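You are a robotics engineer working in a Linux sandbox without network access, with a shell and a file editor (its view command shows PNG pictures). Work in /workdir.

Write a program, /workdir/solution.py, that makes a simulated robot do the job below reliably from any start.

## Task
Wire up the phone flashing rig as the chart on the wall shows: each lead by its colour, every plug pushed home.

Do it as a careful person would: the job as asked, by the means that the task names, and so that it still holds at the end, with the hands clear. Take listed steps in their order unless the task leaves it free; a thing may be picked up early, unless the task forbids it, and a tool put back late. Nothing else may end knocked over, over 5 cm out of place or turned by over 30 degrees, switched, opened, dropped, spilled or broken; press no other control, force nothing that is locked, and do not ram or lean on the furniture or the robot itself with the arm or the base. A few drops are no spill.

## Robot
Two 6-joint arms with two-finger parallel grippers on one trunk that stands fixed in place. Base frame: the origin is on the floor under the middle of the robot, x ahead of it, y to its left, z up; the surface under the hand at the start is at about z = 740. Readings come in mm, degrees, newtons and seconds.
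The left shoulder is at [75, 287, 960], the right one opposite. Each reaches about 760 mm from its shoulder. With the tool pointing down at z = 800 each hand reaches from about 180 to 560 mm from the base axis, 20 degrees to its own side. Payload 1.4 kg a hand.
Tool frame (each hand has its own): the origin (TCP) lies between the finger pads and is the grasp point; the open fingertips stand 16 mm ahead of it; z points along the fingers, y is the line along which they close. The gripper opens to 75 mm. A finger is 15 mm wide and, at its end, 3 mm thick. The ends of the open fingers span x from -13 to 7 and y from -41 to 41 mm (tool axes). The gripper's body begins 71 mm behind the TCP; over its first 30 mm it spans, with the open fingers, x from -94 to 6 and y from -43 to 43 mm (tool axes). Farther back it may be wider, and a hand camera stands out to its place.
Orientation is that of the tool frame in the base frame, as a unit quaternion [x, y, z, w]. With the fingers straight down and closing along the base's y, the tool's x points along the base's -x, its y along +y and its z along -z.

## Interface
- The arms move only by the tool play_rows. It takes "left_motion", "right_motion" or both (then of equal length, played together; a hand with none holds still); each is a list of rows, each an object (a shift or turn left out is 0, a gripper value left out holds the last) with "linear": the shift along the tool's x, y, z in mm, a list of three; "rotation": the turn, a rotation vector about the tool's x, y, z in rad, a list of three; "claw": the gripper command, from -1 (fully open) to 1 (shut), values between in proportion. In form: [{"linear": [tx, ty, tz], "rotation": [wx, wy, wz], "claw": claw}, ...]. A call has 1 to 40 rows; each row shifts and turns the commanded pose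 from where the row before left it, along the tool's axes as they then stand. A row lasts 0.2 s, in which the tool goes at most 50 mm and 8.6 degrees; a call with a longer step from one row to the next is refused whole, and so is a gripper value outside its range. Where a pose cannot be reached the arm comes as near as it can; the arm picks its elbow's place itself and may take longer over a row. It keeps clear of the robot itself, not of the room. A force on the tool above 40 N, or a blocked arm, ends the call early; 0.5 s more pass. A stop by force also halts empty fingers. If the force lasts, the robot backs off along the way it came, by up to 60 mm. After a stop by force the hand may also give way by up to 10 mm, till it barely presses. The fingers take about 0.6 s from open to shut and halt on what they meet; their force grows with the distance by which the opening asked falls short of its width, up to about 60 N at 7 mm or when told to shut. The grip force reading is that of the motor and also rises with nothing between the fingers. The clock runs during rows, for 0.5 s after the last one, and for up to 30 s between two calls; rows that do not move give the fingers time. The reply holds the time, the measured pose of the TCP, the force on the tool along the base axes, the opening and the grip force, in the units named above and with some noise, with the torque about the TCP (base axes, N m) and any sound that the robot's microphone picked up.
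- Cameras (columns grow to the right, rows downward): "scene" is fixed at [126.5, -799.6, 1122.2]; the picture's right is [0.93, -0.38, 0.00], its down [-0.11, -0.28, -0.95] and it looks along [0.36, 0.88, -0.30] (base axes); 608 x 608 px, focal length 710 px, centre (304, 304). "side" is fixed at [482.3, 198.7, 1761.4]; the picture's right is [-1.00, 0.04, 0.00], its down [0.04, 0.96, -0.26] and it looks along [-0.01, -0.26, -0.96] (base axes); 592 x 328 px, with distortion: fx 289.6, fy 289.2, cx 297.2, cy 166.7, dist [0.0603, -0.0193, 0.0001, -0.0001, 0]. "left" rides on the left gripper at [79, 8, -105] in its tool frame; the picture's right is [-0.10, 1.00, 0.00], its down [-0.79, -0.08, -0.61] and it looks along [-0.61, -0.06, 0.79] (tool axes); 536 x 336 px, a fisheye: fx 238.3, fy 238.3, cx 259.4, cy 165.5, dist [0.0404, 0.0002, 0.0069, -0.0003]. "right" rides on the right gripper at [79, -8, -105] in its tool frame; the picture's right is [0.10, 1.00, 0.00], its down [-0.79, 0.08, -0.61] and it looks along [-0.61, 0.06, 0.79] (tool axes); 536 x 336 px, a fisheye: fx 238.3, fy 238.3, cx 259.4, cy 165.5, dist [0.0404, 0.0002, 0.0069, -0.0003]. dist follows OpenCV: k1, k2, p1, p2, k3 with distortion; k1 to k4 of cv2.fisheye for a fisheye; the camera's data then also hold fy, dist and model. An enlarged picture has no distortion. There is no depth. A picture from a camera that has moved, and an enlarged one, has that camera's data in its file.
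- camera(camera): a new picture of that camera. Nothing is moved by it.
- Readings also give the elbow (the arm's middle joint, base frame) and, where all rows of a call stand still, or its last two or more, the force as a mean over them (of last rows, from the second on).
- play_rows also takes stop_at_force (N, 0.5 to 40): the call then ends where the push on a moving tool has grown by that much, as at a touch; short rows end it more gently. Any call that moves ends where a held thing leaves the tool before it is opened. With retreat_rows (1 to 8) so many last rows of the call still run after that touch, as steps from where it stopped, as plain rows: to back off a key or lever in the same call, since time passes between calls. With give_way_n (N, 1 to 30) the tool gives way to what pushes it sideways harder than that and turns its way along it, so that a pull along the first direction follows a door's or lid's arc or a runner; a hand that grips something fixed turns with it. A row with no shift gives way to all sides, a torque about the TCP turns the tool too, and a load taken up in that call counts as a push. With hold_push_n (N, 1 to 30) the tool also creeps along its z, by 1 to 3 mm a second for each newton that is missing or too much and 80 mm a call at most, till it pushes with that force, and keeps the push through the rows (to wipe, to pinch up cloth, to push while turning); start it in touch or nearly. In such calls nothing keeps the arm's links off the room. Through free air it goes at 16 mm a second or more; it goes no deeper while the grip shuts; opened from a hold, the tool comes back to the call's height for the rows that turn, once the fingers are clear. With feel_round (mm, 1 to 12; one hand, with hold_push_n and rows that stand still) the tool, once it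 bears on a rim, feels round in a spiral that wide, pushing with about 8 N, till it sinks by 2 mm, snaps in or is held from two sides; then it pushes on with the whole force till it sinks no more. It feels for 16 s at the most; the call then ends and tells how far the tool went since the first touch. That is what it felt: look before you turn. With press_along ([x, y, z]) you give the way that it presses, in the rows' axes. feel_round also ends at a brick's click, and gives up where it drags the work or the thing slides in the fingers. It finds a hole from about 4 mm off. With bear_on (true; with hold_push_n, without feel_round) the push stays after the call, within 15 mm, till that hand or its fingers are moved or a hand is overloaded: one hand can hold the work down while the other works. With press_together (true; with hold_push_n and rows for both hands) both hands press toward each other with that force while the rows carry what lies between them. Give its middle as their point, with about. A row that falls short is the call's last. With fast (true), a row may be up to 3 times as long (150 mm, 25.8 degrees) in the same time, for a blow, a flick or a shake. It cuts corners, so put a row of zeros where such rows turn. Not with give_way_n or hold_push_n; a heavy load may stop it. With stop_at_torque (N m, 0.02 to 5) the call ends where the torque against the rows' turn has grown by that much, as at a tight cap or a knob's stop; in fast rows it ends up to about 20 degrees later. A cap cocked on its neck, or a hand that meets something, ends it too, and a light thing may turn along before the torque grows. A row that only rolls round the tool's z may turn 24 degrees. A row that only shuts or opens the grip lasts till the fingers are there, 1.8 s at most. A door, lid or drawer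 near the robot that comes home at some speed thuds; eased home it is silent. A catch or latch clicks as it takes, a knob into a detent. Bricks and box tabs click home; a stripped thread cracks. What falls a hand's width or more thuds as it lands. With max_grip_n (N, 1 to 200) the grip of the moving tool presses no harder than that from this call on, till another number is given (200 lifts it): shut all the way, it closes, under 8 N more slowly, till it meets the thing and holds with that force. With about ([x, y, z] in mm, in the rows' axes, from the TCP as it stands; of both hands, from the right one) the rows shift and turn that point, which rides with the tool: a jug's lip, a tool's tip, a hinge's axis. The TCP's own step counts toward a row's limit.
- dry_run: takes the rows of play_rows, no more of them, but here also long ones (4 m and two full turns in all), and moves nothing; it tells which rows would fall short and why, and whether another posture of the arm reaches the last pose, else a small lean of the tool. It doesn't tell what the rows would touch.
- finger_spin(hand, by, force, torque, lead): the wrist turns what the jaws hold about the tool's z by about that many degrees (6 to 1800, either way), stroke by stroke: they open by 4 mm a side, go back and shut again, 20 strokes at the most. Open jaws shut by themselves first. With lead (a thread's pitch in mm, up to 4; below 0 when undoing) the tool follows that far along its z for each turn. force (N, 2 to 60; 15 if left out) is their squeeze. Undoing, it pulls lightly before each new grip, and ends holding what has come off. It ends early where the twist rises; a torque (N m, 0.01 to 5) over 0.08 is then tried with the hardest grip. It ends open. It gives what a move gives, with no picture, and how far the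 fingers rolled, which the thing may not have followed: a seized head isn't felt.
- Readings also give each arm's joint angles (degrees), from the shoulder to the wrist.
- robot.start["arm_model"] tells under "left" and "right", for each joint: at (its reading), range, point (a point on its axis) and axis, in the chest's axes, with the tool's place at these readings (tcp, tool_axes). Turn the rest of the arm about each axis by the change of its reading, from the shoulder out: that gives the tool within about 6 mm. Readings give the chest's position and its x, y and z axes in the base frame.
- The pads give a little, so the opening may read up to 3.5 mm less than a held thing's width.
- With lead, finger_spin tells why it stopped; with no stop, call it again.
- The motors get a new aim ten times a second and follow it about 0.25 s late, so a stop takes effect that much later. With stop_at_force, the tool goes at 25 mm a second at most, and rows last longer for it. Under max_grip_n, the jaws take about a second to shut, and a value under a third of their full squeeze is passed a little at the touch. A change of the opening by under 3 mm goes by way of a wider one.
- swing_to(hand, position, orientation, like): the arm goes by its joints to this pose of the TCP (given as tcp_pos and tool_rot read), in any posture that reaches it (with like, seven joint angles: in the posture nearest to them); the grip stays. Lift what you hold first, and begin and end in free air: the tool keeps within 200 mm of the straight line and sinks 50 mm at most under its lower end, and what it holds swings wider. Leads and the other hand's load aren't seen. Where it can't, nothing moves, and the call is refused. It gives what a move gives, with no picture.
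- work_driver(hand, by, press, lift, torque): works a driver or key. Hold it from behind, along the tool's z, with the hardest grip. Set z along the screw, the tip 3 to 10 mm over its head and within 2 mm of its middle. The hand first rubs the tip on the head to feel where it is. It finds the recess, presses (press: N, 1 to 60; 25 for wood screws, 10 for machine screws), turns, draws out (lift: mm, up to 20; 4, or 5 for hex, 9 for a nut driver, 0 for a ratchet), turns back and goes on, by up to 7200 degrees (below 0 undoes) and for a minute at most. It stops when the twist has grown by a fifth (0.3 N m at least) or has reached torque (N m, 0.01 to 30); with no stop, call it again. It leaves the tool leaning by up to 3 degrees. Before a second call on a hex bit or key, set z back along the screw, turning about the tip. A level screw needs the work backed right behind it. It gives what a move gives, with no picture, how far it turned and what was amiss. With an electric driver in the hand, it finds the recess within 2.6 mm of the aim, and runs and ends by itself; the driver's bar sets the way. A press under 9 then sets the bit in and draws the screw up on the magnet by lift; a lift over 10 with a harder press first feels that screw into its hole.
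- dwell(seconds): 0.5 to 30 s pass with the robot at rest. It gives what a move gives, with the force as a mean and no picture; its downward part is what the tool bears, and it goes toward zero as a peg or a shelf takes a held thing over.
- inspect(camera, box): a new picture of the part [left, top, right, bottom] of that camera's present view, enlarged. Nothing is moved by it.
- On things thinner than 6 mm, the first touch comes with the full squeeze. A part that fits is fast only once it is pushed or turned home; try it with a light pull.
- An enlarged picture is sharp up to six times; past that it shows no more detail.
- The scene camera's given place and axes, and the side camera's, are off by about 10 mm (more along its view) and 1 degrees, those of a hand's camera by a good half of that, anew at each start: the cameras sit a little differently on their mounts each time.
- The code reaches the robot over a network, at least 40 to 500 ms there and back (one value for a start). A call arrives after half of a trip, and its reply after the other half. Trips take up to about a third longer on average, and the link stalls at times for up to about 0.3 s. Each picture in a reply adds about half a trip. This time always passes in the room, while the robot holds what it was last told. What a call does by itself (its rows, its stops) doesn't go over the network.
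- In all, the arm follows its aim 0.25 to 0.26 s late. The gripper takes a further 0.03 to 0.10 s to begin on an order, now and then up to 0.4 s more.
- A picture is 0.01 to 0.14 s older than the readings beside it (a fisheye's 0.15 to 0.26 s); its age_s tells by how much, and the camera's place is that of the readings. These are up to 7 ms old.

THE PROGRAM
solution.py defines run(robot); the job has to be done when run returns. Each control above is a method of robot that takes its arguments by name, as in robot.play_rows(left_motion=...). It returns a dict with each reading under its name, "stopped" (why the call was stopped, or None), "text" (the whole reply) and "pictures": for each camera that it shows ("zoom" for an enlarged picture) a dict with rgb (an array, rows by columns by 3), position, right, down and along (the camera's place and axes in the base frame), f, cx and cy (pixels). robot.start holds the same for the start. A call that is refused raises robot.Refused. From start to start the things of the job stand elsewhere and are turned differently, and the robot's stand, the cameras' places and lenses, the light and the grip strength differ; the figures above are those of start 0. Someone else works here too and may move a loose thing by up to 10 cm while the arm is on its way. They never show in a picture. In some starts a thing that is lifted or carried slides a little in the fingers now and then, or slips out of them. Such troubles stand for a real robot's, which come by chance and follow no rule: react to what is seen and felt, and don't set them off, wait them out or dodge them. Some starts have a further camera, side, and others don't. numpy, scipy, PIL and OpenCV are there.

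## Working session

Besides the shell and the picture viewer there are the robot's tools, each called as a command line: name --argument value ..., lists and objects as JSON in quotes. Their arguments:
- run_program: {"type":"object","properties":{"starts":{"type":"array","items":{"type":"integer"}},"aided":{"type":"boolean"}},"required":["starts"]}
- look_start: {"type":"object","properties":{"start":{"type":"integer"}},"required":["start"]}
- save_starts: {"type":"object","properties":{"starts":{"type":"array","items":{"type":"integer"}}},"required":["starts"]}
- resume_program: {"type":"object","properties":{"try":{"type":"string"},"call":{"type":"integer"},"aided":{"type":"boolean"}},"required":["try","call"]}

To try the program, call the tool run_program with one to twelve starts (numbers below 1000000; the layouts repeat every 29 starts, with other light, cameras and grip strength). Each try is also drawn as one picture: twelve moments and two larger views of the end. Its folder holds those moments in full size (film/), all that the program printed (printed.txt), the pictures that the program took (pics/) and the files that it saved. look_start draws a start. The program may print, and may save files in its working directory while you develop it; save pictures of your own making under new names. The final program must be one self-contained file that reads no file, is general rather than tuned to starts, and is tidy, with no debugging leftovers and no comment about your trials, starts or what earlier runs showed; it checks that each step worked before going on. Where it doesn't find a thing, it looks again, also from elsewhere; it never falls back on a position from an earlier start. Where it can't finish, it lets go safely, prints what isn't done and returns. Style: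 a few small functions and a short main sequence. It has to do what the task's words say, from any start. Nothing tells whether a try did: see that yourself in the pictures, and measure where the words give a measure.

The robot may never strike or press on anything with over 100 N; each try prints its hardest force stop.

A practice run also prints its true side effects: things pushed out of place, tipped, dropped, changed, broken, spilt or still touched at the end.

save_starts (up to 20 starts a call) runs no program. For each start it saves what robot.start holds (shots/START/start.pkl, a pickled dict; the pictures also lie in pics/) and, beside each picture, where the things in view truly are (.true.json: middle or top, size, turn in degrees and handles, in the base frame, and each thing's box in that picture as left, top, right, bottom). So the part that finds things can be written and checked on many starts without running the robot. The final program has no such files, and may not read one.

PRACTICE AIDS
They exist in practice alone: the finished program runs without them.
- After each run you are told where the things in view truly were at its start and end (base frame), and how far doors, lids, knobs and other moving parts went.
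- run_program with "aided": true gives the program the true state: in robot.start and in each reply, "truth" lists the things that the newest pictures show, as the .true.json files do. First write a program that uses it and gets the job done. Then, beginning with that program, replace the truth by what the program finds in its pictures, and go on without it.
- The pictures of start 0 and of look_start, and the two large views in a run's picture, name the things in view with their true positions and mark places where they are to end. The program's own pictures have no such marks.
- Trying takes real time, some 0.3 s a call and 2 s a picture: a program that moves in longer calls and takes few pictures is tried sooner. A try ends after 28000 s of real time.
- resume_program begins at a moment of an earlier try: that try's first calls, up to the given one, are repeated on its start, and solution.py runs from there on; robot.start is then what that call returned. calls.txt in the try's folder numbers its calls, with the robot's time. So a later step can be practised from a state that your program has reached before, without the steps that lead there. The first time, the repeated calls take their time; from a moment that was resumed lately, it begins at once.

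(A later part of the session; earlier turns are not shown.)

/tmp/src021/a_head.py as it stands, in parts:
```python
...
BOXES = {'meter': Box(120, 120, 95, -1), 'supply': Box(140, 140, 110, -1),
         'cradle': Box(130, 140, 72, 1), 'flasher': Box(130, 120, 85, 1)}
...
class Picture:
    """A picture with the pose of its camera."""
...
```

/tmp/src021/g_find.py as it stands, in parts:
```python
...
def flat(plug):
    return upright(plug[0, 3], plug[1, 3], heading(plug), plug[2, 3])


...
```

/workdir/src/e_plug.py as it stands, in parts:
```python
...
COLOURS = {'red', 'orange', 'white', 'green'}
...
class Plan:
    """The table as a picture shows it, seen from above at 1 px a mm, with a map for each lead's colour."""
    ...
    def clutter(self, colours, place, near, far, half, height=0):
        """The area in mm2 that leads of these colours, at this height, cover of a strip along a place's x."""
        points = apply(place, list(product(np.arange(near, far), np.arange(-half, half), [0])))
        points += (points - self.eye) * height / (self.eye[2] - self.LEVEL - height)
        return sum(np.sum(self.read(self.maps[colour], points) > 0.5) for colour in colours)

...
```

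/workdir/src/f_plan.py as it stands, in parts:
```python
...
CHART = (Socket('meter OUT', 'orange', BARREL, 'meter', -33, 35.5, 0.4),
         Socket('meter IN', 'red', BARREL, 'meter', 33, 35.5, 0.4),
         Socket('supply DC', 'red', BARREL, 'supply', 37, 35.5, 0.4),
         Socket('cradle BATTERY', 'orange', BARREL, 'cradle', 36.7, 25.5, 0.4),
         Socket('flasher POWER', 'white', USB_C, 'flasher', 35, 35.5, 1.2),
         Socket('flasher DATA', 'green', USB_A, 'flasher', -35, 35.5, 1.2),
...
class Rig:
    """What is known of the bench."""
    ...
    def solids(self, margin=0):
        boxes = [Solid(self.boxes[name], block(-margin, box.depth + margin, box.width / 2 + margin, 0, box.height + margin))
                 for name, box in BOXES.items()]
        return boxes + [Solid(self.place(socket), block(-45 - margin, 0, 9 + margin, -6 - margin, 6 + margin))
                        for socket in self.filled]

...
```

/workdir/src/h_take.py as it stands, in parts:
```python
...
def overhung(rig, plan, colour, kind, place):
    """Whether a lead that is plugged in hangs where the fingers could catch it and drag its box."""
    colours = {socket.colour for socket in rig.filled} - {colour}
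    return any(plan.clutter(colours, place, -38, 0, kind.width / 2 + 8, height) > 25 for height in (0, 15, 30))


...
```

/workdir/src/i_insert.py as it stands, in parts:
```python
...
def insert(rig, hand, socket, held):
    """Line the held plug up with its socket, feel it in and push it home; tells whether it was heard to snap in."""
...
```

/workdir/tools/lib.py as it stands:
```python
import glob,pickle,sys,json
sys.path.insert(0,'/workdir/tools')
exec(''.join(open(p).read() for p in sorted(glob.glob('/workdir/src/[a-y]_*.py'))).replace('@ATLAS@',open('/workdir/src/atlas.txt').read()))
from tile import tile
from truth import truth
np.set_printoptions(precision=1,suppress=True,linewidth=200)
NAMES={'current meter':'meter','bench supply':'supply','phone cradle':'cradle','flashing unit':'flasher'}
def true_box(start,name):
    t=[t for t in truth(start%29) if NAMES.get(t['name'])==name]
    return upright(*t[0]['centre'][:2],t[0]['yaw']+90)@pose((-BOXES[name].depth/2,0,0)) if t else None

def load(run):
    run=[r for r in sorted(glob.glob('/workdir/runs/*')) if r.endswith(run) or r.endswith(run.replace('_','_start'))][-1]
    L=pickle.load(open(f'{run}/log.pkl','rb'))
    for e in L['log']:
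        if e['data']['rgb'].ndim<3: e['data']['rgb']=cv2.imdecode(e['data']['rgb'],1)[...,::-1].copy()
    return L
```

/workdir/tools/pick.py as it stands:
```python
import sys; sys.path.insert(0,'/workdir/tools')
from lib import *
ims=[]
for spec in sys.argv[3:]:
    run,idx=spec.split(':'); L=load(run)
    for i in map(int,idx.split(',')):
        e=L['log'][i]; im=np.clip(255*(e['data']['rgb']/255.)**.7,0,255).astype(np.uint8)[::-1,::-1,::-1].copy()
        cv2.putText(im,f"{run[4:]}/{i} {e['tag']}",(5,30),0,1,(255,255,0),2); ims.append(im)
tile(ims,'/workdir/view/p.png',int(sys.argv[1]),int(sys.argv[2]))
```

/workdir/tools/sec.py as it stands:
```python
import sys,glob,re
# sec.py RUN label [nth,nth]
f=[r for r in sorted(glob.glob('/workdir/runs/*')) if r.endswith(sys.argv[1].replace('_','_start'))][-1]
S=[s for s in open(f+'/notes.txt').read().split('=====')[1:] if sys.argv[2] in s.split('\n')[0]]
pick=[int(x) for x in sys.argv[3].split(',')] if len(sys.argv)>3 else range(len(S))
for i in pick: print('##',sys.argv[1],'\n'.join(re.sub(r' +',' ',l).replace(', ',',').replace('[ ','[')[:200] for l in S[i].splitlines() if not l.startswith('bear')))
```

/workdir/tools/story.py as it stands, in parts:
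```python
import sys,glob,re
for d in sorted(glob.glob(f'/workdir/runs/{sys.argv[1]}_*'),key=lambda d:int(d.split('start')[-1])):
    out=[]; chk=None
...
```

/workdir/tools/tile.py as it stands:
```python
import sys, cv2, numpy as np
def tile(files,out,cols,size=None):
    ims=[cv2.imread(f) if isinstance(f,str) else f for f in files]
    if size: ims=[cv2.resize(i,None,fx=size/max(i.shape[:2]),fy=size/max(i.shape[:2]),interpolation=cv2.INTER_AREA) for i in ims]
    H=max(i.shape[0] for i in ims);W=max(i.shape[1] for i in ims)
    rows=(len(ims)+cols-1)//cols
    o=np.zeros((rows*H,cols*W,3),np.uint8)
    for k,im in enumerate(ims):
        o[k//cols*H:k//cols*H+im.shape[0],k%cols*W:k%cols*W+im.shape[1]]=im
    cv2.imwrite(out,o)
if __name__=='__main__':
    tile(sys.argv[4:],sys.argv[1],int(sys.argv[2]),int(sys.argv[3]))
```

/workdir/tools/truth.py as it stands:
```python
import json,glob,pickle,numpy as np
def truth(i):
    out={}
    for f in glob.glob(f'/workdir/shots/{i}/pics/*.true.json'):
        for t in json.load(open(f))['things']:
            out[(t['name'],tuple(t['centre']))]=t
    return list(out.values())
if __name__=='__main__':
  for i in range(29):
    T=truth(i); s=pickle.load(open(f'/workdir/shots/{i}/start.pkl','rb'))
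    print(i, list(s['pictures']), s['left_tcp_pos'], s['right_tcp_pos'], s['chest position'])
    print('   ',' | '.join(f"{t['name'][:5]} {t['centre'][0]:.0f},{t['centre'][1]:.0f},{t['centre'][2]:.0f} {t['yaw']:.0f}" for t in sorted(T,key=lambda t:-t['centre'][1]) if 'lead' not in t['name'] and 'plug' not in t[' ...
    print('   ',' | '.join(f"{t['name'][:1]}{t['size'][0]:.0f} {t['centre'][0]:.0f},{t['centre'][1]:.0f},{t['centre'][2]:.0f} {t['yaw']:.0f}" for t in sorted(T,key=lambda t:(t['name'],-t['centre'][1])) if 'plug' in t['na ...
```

```bash
cd /workdir && python3 tools/sec.py 022_5 DATA 0,1,2; python3 tools/sec.py 022_2 PHONE 0,1,2; python3 tools/sec.py 022_17 DATA 0,1; python3 tools/sec.py 022_13 DATA 0,1,2
```

```text
## 022_5  flasher DATA t=619.2 real=2092 cpu=131
[104 examine] examine left [(0.81,14),(0.45,17)] [371. 159.3 742.7 -2.4 -1.7 76.2]
[107 examine] examine right [(0.53,14),(0.79,17)] [259. -353.1 745.2 0.6 -2. -98.9]
way ('right',(45,10,0,0)) clutter 256 over True
relay left 4.5 [-37. 0.7 -3. 0. 0. -4. ] Grasp(tilt=45,skew=0,lean=0,flipped=0) to [299. -313.1 745.2 0. 0. -73.9]
down [-4.5 1.5 -2.9 -0.1 -0.6 -0.1] [0.0,2.2,4.3]
[108 down] STOP 395 stopped in row 3 (left hand): the held thing left the tool; the commanded pose is now the measured one
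gap 3.7 [-0.2,-0.2,1.0]
STOP 396 stopped in row 2 (left hand): the held thing left the tool; the commanded pose is now the measured one
STOP 397 stopped in row 2 (left hand): the held thing left the tool; the commanded pose is now the measured one
TROUBLE the left hand was stopped: stopped in row 2 (left hand): the held thing left the tool; the commanded pose is now the measured one
## 022_5  flasher DATA t=677.6 real=2213 cpu=139
[110 examine] examine right [(0.53,14),(0.78,17)] [260.3 -354.2 745. 0.3 -1. -103.2]
way ('right',(45,20,0,0)) clutter 225 over True
relay left 4.5 [-47. -0.7 -2.7 0. 0. -0. ] Grasp(tilt=45,skew=0,lean=0,flipped=0) to [300.3 -314.2 745. 0. 0. -78.2]
down [-7.2 2.3 -1.4 -0. -1.2 0.4] [-1.0,2.3,3.0]
[111 down] gap 3.3 [-0.6,2.9,4.2]
[113 examine] examine right [(0.5,14),(0.69,17)] [295.6 -310.8 745.1 -0.3 -0.9 -82. ]
way ('right',(45,0,0,0)) clutter 72 over True
relay left 4.5 [-57. -1.4 -2.8 0. 0. 4. ] Grasp(tilt=45,skew=0,lean=0,flipped=0) to [335.6 -310.8 745.1 0. 0. -82. ]
down [-4.8 -0.1 -0.7 -0.1 -0.7 0.1] [-0.2,2.6,4.6]
[114 down] STOP 441 stopped in row 3 (left hand): the held thing left the tool; the commanded pose is now the measured one
gap 3.0 [1.1,-0.1,-0.5]
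[116 examine] examine right [(0.5,14),(0.81,17)] [327.6 -313.2 744.2 0.4 -0.2 -83.4]
way ('right',(45,0,0,0)) clutter 35 over True
relay left 4.5 [-76.7 -5.6 -1.9 0. 0. 8. ] Grasp(tilt=45,skew=0,lean=0,flipped=0) to [347.6 -293.2 744.2 0. 0. -83.4]
down [-3.5 -0. -1. -0.2 -0.6 -0. ] [-1.0,2.4,5.6]
[117 down] STOP 465 stopped in row 3 (left hand): the held thing left the tool; the commanded pose is now the measured one
gap 3.1 [0.6,-0.7,0.5]
TROUBLE its plug lies out of reach
## 022_5  flasher DATA t=806.0 real=2501 cpu=153
[119 examine] examine right [(0.5,14),(0.8,17)] [343.9 -299.2 744. 0.6 -0.3 -73. ]
way ('right',(45,0,0,0)) clutter 24 over True
relay left 4.5 [-57. -1.4 -1.7 0. 0. 4. ] Grasp(tilt=45,skew=0,lean=0,flipped=0) to [323.9 -279.2 744. 0. 0. -73. ]
down [-3.7 0.6 -1.2 -0.1 -0.6 -0.1] [-1.6,3.5,4.7]
[120 down] STOP 491 stopped in row 3 (left hand): the held thing left the tool; the commanded pose is now the measured one
gap 3.5 [-1.3,-0.1,0.3]
STOP 492 stopped in row 2 (left hand): the held thing left the tool; the commanded pose is now the measured one
STOP 493 stopped in row 7 (left hand): the held thing left the tool; the commanded pose is now the measured one
TROUBLE the left hand was stopped: stopped in row 7 (left hand): the held thing left the tool; the commanded pose is now the measured one
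## 022_2  cradle PHONE t=524.9 real=1808 cpu=130
[99 examine] examine right [(0.82,14)] [246.3 -66.1 743.5 -1.9 -1.2 69.3]
way ('right',(45,10,0,0)) clutter 25 over True
relay right 4.5 [-96.8 1.4 -1.3 0. 0. 0. ] Grasp(tilt=45,skew=20,lean=24,flipped=0) to [286.3 -66.1 743.5 0. 0. 69.3]
down [-3.1 -0. -2.4 0.1 -1.6 1. ] [-0.1,-5.5,17.2]
[100 down] gap 1.0 [1.3,-3.5,10.2]
[102 examine] examine right [(0.81,14)] [244.9 -66.8 743.6 -1.8 -1.2 69.3]
way ('right',(45,10,0,0)) clutter 27 over True
relay right 4.5 [-76.8 1.4 -1.4 0. 0. 4. ] Grasp(tilt=45,skew=20,lean=12,flipped=0) to [284.9 -66.8 743.6 0. 0. 69.3]
down [-1.5 2.3 -0.6 -0.2 -0.7 1.1] [-2.0,-6.3,14.8]
[103 down] STOP 367 stopped in row 2 (right hand): the held thing left the tool; the commanded pose is now the measured one
gap 3.0 [1.3,-0.4,0.2]
[105 examine] examine right [(0.81,14)] [244.1 -61.7 743.7 -1.6 -1.2 76.1]
way ('right',(45,0,0,0)) clutter 63 over True
relay right 4.5 [-96.8 2.1 -1.5 0. 0. -4. ] Grasp(tilt=45,skew=20,lean=12,flipped=0) to [284.1 -61.7 743.7 0. 0. 76.1]
down [-2.3 -1.1 -1.1 0.4 -0.5 0.9] [-1.7,-5.6,15.1]
[106 down] STOP 390 stopped in row 1 (right hand): the force on the tool passed its limit at 40 N (the readings are from after the
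gap 16.0 [1.2,-1.0,-1.8]
TROUBLE its plug lies out of reach
## 022_2  cradle PHONE t=648.7 real=2042 cpu=146
[108 examine] examine right [(0.82,14)] [244.8 -59.2 743.6 -1.7 -1.3 76.9]
way ('right',(45,0,0,0)) clutter 48 over True
relay right 4.5 [-56.9 2.8 -1.4 0. 0. -4. ] Grasp(tilt=45,skew=20,lean=0,flipped=0) to [284.8 -59.2 743.6 0. 0. 76.9]
down [-0.5 1.9 -0.1 -0.5 -0.9 0.6] [-3.8,-5.1,11.1]
[109 down] gap 3.1 [-1.0,-2.5,6.6]
[111 examine] examine right [(0.82,14)] [277.2 -58.8 743.7 -1.6 -0.8 64.5]
way ('right',(45,0,0,0)) clutter 33 over True
relay right 4.5 [-96.8 -0. -1.4 0. 0. -0. ] Grasp(tilt=45,skew=20,lean=12,flipped=0) to [297.2 -78.8 743.7 0. 0. 89.5]
down [-1. 2. -1.1 -0.4 -1.3 1.2] [-3.7,-6.8,16.0]
[112 down] STOP 434 stopped in row 1 (right hand): the force on the tool passed its limit at 40 N (the readings are from after the
gap 18.4 [3.2,-2.2,-0.6]
[114 examine] examine right [(0.79,14)] [278.8 -56. 743.8 -1.5 -0.6 64.8]
way ('right',(45,0,0,0)) clutter 27 over True
relay right 4.5 [-146.4 2.1 -1.5 0. 0. 4. ] Grasp(tilt=25,skew=20,lean=12,flipped=0) to [318.8 -56. 743.8 0. 0. 64.8]
down [-0.8 0.5 -1.3 -0.2 -0.1 0.3] [-2.2,-2.3,15.5]
[115 down] STOP 455 stopped in row 1 (right hand): the held thing left the tool; the commanded pose is now the measured one
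gap 2.8 [2.7,-1.3,1.2]
TROUBLE its plug lies out of reach
## 022_2  cradle PHONE t=753.5 real=2248 cpu=159
[117 examine] examine right [(0.83,14)] [278.7 -55.1 743.7 -1.8 -1. 62.8]
way ('right',(45,10,0,0)) clutter 100 over True
relay right 4.5 [-76.7 -1.4 -1.5 0. 0. 12. ] Grasp(tilt=45,skew=10,lean=0,flipped=0) to [298.7 -95.1 743.7 0. 0. 62.8]
down [-0.7 0.7 0.1 -0. -0.5 0.1] [-1.8,-5.5,10.5]
[118 down] gap 3.8 [-2.6,-5.2,12.1]
[120 examine] examine right [(0.84,14)] [265.1 -85.4 744.7 -0.3 -1.4 83.8]
way ('right',(45,0,0,0)) clutter 32 over True
relay right 4.5 [-106.3 8.3 -2.5 0. 0. -16. ] Grasp(tilt=45,skew=20,lean=0,flipped=0) to [305.1 -85.4 744.7 0. 0. 83.8]
down [-0.2 -0.7 0.1 0.3 -0.2 0.2] [-2.6,-4.1,11.4]
[121 down] gap 3.1 [-1.8,-3.5,8.4]
[123 examine] examine right [(0.83,14)] [269. -81.9 743.8 -1.4 -1.1 78.8]
way ('right',(45,0,0,0)) clutter 0 over False
[124 high] [125 low] found [1. 1.4 0.7] guess [267.7 -81.7 745.1] fit [267.2 -82.6 745.6 1.2 -0.6 78.8] 0.8
down [0.4 0.7 0.9 -0.3 -0.6 0. ] [-1.5,-4.5,10.1]
[126 down] gap 12.3 [-1.8,-2.9,8.4]
lifted [-218.9 -20.3 -5.5 1.9 1.3 80.7] [-0.1,-0.7,-1.4] [0.03,-0.01,0.05] 12.3
[127 lifted] way [-167.2 13.1 75.1 1.7 0.9 80.8] [-1.4,-0.6,0.7] [0.05,-0.07,0.03] 12.3
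way [-49.7 -2. 74.4 -0.1 -2.5 -0.1] [-1.4,-0.1,1.0] [-0.05,0.02,-0.05] 12.0
[128 above] panel [-0.4 0.2 -6.1 0.3 2.3 -0.6] (52,53,74)
[130 held] [131 held] held [-0. 0.5 1.9 0. -0.5 0. ] 0.88
panel [-1.9 -1.2 3.1 0.3 0.3 0. ] (46,48,74)
panel [0.1 -0. -0.8 -0. -0.1 0.2] (55,55,74)
[cp554] near [-9.8 -0.5 0.5 -0. -2.3 0.2] [-1.2,0.3,1.2] [0.02,-0.01,-0.04] 12.0
felt [0.9,0.7,0.5] snap it sank and bears again,or is held fro ['ch: [6.2,-0.5,2.1]']
after [-0.9 0.4 -0.1 -2.4 2.6 2.3] [0.9,0.7,0.5] [-0.03,0.04,0.05] 12.0
## 022_17  flasher DATA t=615.4 real=1791 cpu=129
[91 examine] examine right [(0.5,14),(0.82,17)] [285.3 -279.1 744.8 0.2 -1.6 -108.9]
way None clutter 0 over False
relay left 17 [0. -0. 0. 0. 0. 0.] Grasp(tilt=45,skew=0,lean=0,flipped=0) to [305.3 -299.1 744.8 0. 0. -84. ]
down [-4.8 1.8 -1.3 0.2 -0.7 0.3] [3.4,-2.6,3.9]
[92 down] gap 16.2 [-0.4,2.2,2.8]
[94 examine] examine right [(0.5,14),(0.8,17)] [306.7 -299. 744. 1. -0.7 -84.2]
way ('right',(45,10,0,0)) clutter 62 over True
relay left 4.5 [-87. -1.4 -1.7 0. 0. 0. ] Grasp(tilt=45,skew=0,lean=0,flipped=0) to [286.7 -319. 744. 0. 0. -84.2]
down [-3.1 0.9 -0.5 0.2 -0.8 0.1] [-0.6,1.1,5.1]
[95 down] STOP 370 stopped in row 1 (left hand): the held thing left the tool; the commanded pose is now the measured one
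gap 3.4 [0.0,0.5,0.5]
[98 examine] examine left [(0.18,14),(0.15,17)] [381.2 151.3 744.5 -0.1 0. 165.4]
[99 examine] examine left [(0.33,14),(0.5,17)] [249.5 167.8 746.2 1.1 -0.2 145.7]
way ('right',(45,0,0,0)) clutter 0 over False
[100 high] [101 low] found [4.6 5.6 -1.2] guess [246.6 163.5 747.8] fit [249.3 164.7 747.6 1.4 -0.7 143.4] 0.45
down [-0.2 -1. 0.1 0.2 -0.3 0. ] [-2.7,-4.7,1.8]
[102 down] gap 12.2 [1.2,-0.1,1.8]
TROUBLE the fingers did not shut on the plug as they should
## 022_17  flasher DATA t=779.5 real=2279 cpu=146
[104 examine] examine left [(0.17,14)] [478.9 64. 744.4 0.1 0. -104.5]
[105 examine] examine left [(0.23,17)] [473.7 173.2 744.6 -0.3 0.4 102.1]
[106 examine] examine left [(0.27,14),(0.37,14),(0.26,17),(0.22,17)] [477. 174.3 743.9 -0.3 0.4 91.2]
[110 examine] examine left [(0.28,14),(0.31,17)] [352.9 105.5 745.1 0. -0.2 128. ]
[111 examine] examine left [] None
[112 examine] examine left [(0.85,14),(0.3,17)] [249.5 162.4 743.8 0.6 0.5 146.2]
[114 examine] examine left [(0.19,14),(0.26,17)] [447.9 36.4 745.4 -0.2 -0. 130.8]
[122 examine] examine right [(0.53,14),(0.47,17)] [242.5 156. 741.5 -0.6 0. 153.7]
[125 examine] examine left [(0.33,14),(0.27,17)] [366.1 115.6 744.4 -0.1 -0.4 155.4]
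[126 examine] examine left [(0.73,14),(0.42,17)] [239.4 146.1 742.8 2.6 8.1 155.2]
[128 examine] examine left [(0.35,14),(0.25,17)] [491.7 288.2 744. -0.8 -0. 2.9]
[130 examine] examine left [(0.34,14),(0.29,17)] [502.2 225.8 744.7 -0.2 0.1 -33.6]
[133 examine] examine left [(0.5,14),(0.11,17)] [377. 288.5 743.9 -0.4 -0.3 -5.9]
TROUBLE its plug was not found
## 022_13  flasher DATA t=644.8 real=2052 cpu=133
[105 examine] examine right [(0.45,14),(0.7,17)] [293.7 -152.4 744.4 0.4 -0.8 -92.9]
way None clutter 30 over True
relay left 4.5 [-37. -0. -2.2 0. 0. 0. ] Grasp(tilt=45,skew=0,lean=0,flipped=0) to [333.7 -192.4 744.4 0. 0. -67.9]
down [-2.3 -1.1 -2.3 0.2 -0.5 -0.6] [-3.8,7.7,11.4]
[106 down] gap 3.1 [-2.7,4.8,7.6]
[108 examine] examine right [(0.48,14),(0.78,17)] [333. -195.5 744.2 0.9 -0.5 -71.4]
way ('right',(45,10,0,0)) clutter 40 over True
relay left 4.5 [-67. -1.4 -1.9 0. 0. 4. ] Grasp(tilt=45,skew=0,lean=0,flipped=0) to [353. -215.5 744.2 0. 0. -71.4]
down [-2.8 -0.5 -2.3 0.2 -0.3 0.2] [-3.6,6.5,11.4]
[109 down] STOP 408 stopped in row 1 (left hand): the force on the tool passed its limit at 40 N (the readings are from after the 
gap 3.8 [-0.2,-0.4,0.3]
STOP 410 stopped in row 2 (left hand): the held thing left the tool; the commanded pose is now the measured one
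STOP 411 stopped in row 2 (left hand): the held thing left the tool; the commanded pose is now the measured one
TROUBLE the left hand was stopped: stopped in row 2 (left hand): the held thing left the tool; the commanded pose is now the measured one
## 022_13  flasher DATA t=735.7 real=2235 cpu=148
[111 examine] examine right [(0.48,14),(0.78,17)] [333.2 -196.1 744.2 0.8 -0.4 -68.4]
way ('right',(45,10,0,0)) clutter 49 over True
relay left 4.5 [-56.9 -0.7 -1.9 0. 0. 4. ] Grasp(tilt=45,skew=0,lean=0,flipped=0) to [353.2 -216.1 744.2 0. 0. -68.4]
down [-2.6 -0.6 -2.7 0.1 -0.2 0.1] [-3.3,7.3,12.4]
[112 down] STOP 429 stopped in row 2 (left hand): the held thing left the tool; the commanded pose is now the measured one
gap 3.6 [-0.3,0.4,-0.3]
STOP 430 stopped in row 2 (left hand): the held thing left the tool; the commanded pose is now the measured one
STOP 431 stopped in row 6 (left hand): the held thing left the tool; the commanded pose is now the measured one
TROUBLE the left hand was stopped: stopped in row 6 (left hand): the held thing left the tool; the commanded pose is now the measured one
## 022_13  flasher DATA t=771.7 real=2300 cpu=153
[114 examine] examine right [(0.49,14),(0.78,17)] [331.4 -197.6 744.2 0.9 -0.5 -67.4]
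way ('right',(45,10,0,0)) clutter 43 over True
relay left 4.5 [-86.9 -0.7 -1.9 0. 0. -4. ] Grasp(tilt=45,skew=0,lean=0,flipped=0) to [351.4 -217.6 744.2 0. 0. -67.4]
down [-2.8 -0.5 -2.2 0.2 -0.3 -0.1] [-3.7,6.1,11.1]
[115 down] gap 3.1 [-3.5,5.8,10.7]
[117 examine] examine right [(0.49,14),(0.79,17)] [344.3 -221.2 744.2 0.9 -0.6 -73.7]
way ('right',(45,10,0,0)) clutter 0 over False
[118 high] [119 low] found [-1.3 -0.5 0.8] guess [344. -221.2 744.2] fit [341.9 -219.9 745.3 -0.8 0.1 -73.8] 0.86
down [1.2 -0.4 0. -0. 0.1 -0.2] [-1.0,-1.6,3.6]
[120 down] gap 15.7 [-1.1,-1.6,3.2]
lifted [-153.4 -12.8 19.8 -0.5 0.5 -70.1] [0.9,2.0,-2.2] [0.01,-0.06,-0.03] 15.7
[121 lifted] way [-148.9 -23.1 101.3 -0.5 0.8 -70.2] [0.5,0.3,-0.8] [0.03,0.01,-0.01] 15.7
way [-141.7 -73.8 329.9 -0. 0.2 -26. ] [-0.6,0.5,-1.3] [-0.02,-0.05,-0.03] 15.7
way [-54.1 -2.1 106. -0. -2.5 -0.3] [-0.7,0.7,0.9] [-0.04,0.07,-0.03] 15.7
[122 above] panel [2.5 3.1 -2. -0.1 0.2 0.1] (163,175,185)
[124 held] [125 held] held [-0. 0.2 2.8 0. -1. 0. ] 0.87
panel [-2.1 -1.6 2.1 0.1 0. 0.2] (93,98,185)
panel [-0.2 0.1 -0.3 0. -0.1 -0.2] (96,98,185)
[cp501] near [-12.4 -0.2 0.1 -0.1 -2.2 -0.1] [-2.5,-0.8,0.5] [-0.02,-0.08,-0.02] 15.7
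felt [0.4,0.4,-0.3] snap it sank and bears again,or is held fro ['uch: [7.2,1.3,3.1]']
after [-3. 0.6 0.9 -1.2 3.6 0.3] [0.4,0.4,-0.3] [-0.06,0.0,0.0] 15.7
```

```bash
cd /workdir && python3 tools/pick.py 3 640 022_14:85,86,87,88 022_20:85,87,93,94,95 && ls runs/022_start14 && ls runs/022_start14/film
```

```text
calls.txt
film
film.png
log.pkl
notes.txt
pics
printed.txt
solution.py
00_0s.png
01_62s.png
02_101s.png
03_173s.png
04_241s.png
05_336s.png
06_468s.png
07_647s.png
08_842s.png
09_1037s.png
10_1215s.png
11_1409s.png
```

View /workdir/view/p.png

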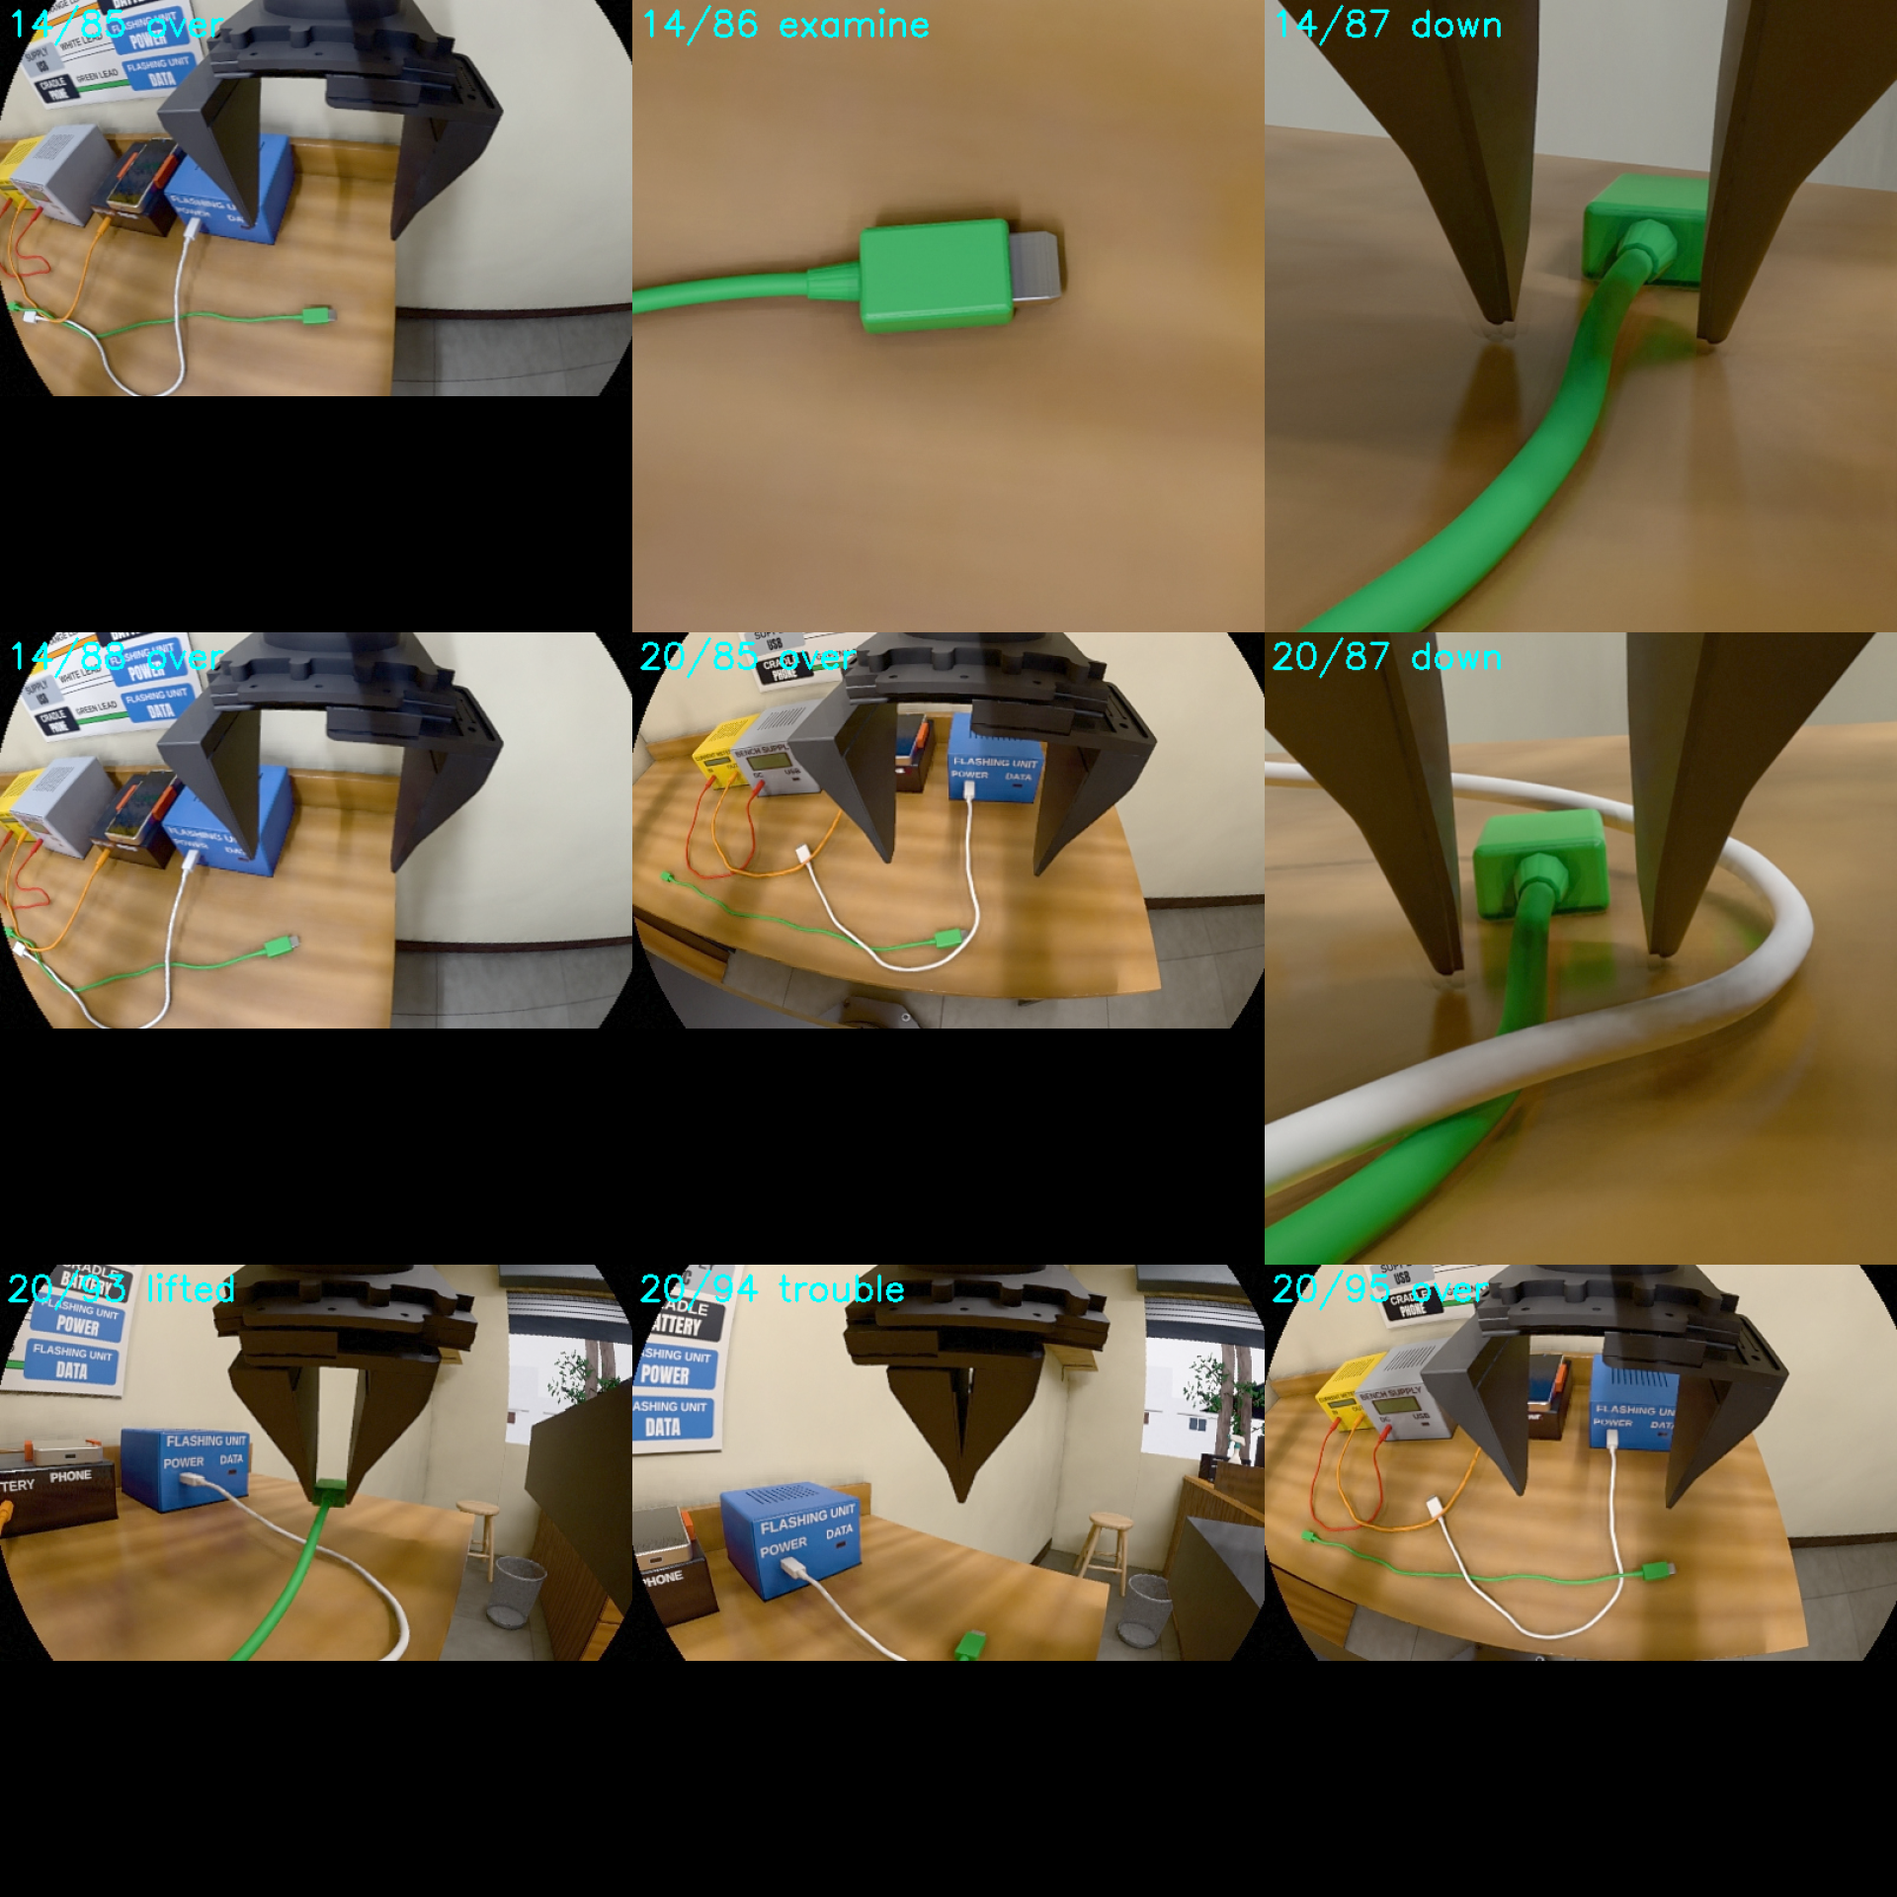

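```bash
cd /workdir && cat > tools/plans.py <<'EOF'
# plans.py batch label[,label] : first plan round the plug for these sockets, rgb and maps
import sys,re; sys.path.insert(0,'/workdir/tools')
from lib import *
ims=[]
for f in sorted(glob.glob(f'/workdir/runs/{sys.argv[1]}_*'),key=lambda f:int(f.split('start')[1])):
    n=int(f.split('start')[1]); L=load(f.split('/')[-1])['log']
    for lab in sys.argv[2].split(','):
        sock=[s for s in CHART if s.label.endswith(lab)][0]
        idx=[i for i,e in enumerate(L) if e['tag']=='examine' and e['more'][0]==sock.label and e['more'][1] is not None and (i+1>=len(L) or L[i+1]['tag']!='examine')]
        for i in idx[:1]:
            plug=flat(L[i]['more'][1]); o=[e for e in L[:i] if e['tag']=='over'][-1]
            pic=Picture(o['data'],o['pose'])
            rig=Rig([], {k:true_box(n,k) for k in BOXES if true_box(n,k) is not None})
            if len(rig.boxes)<4: continue
            rig.filled={s:True for s in CHART[:CHART.index(sock)]}
            plan=Plan(pic,rig.solids(6),plug[:,3],(110,110))
            m=np.uint8(np.clip(plan.maps['white'][...,None]*(255,255,255)+plan.maps['green'][...,None]*(0,160,0)+plan.maps['red'][...,None]*(0,0,255)+plan.maps['orange'][...,None]*(0,128,255),0,255))
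            im=np.concatenate([np.clip(255*(plan.rgb[...,::-1]/255.)**.7,0,255).astype(np.uint8).transpose(1,0,2)[::-1,::-1],m.transpose(1,0,2)[::-1,::-1]],1).copy()
            cv2.putText(im,f"{n} {lab} c{int(plan.clutter(COLOURS-{sock.colour},plug,-28,-8,sock.kind.width/2+10))} o{int(overhung(rig,plan,sock.colour,sock.kind,plug))}",(225,14),0,.5,(255,255,0),1); ims.append(im)
c=4
while len(ims)%c: ims.append(0*ims[0])
cv2.imwrite('/workdir/view/p.png',np.concatenate([np.concatenate(ims[i:i+c],1) for i in range(0,len(ims),c)]))
EOF
python3 tools/plans.py 022 DATA,PHONE
```

```text
(no output)
```

View /workdir/view/p.png

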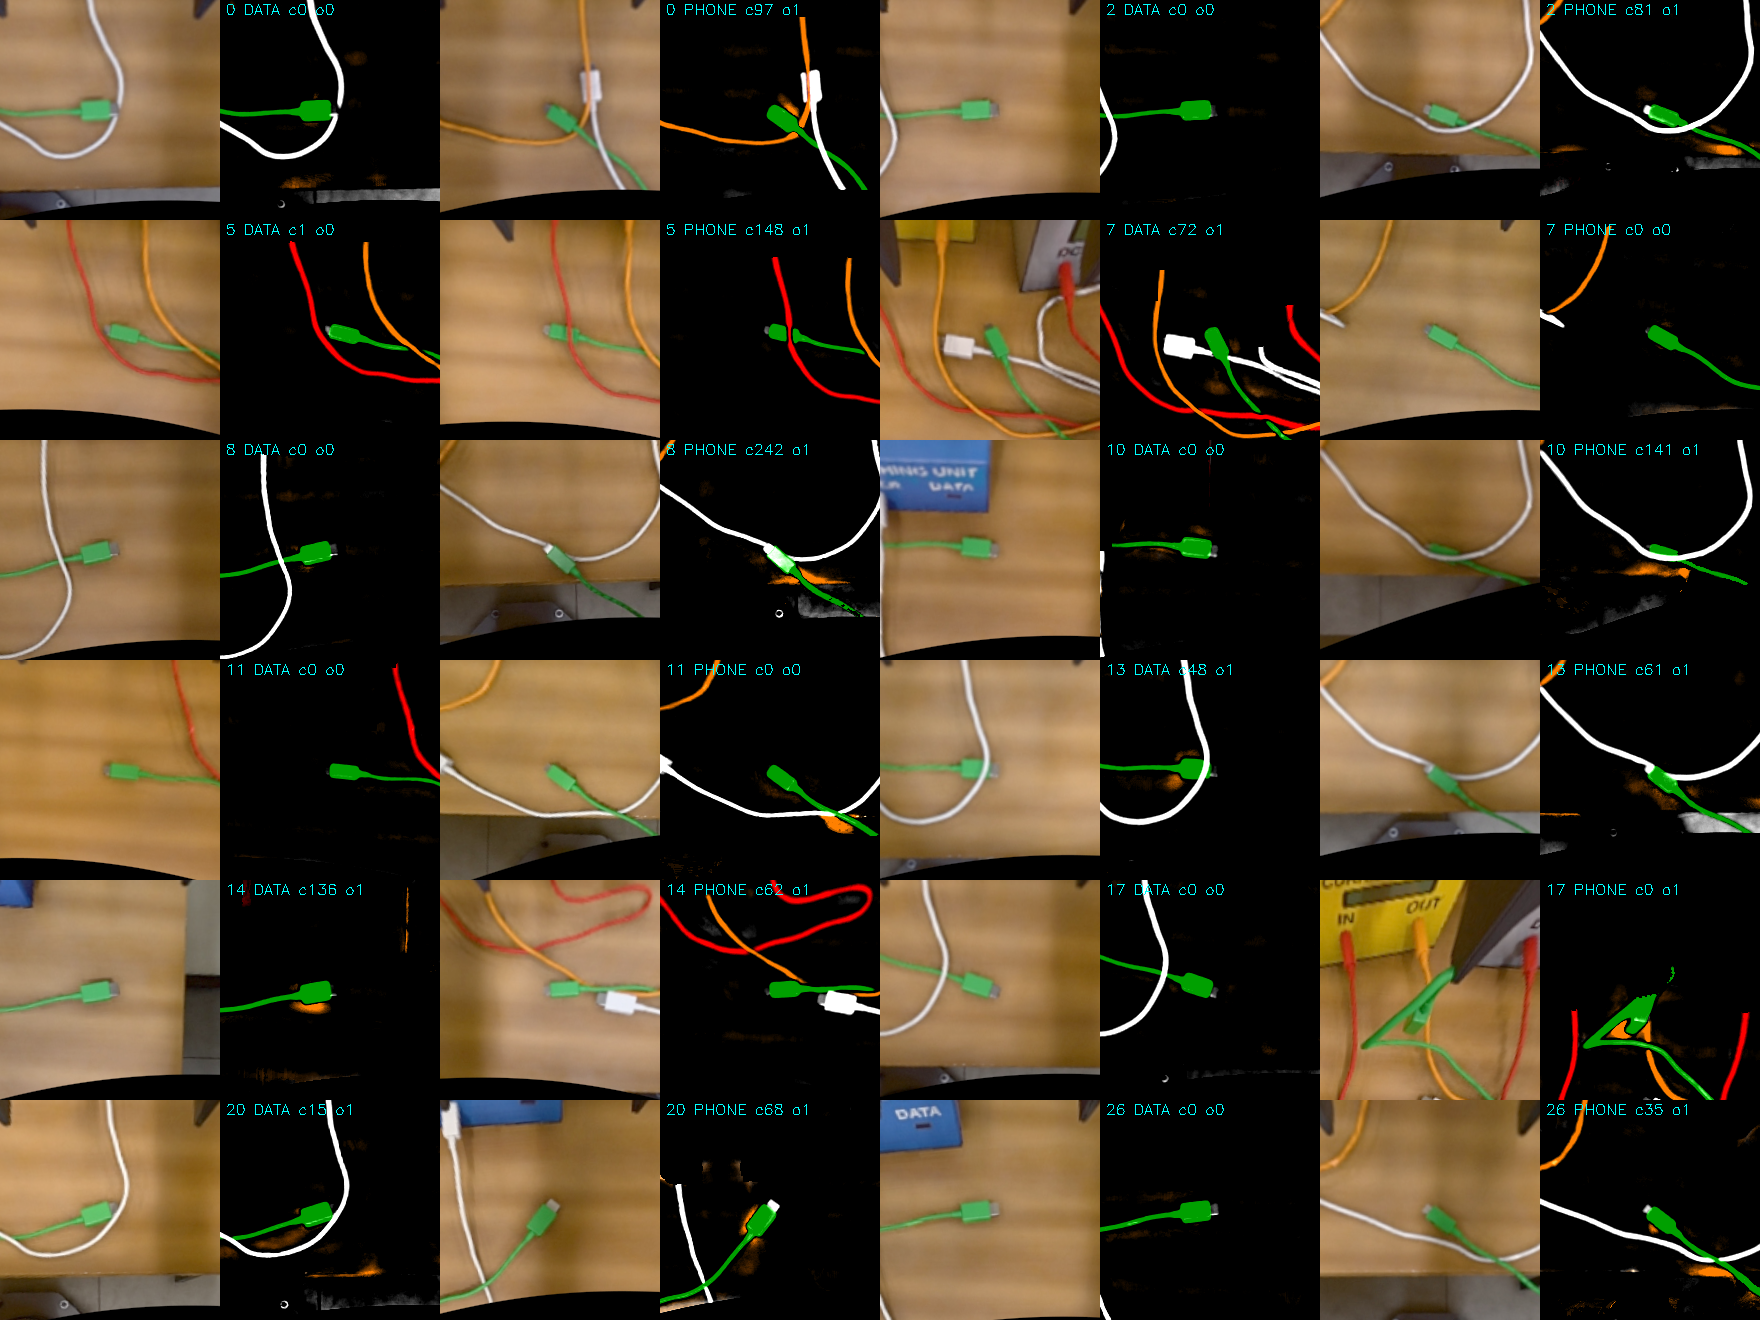

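```bash
cd /workdir && python3 tools/plans.py 022 POWER,USB
```

```text
(no output)
```

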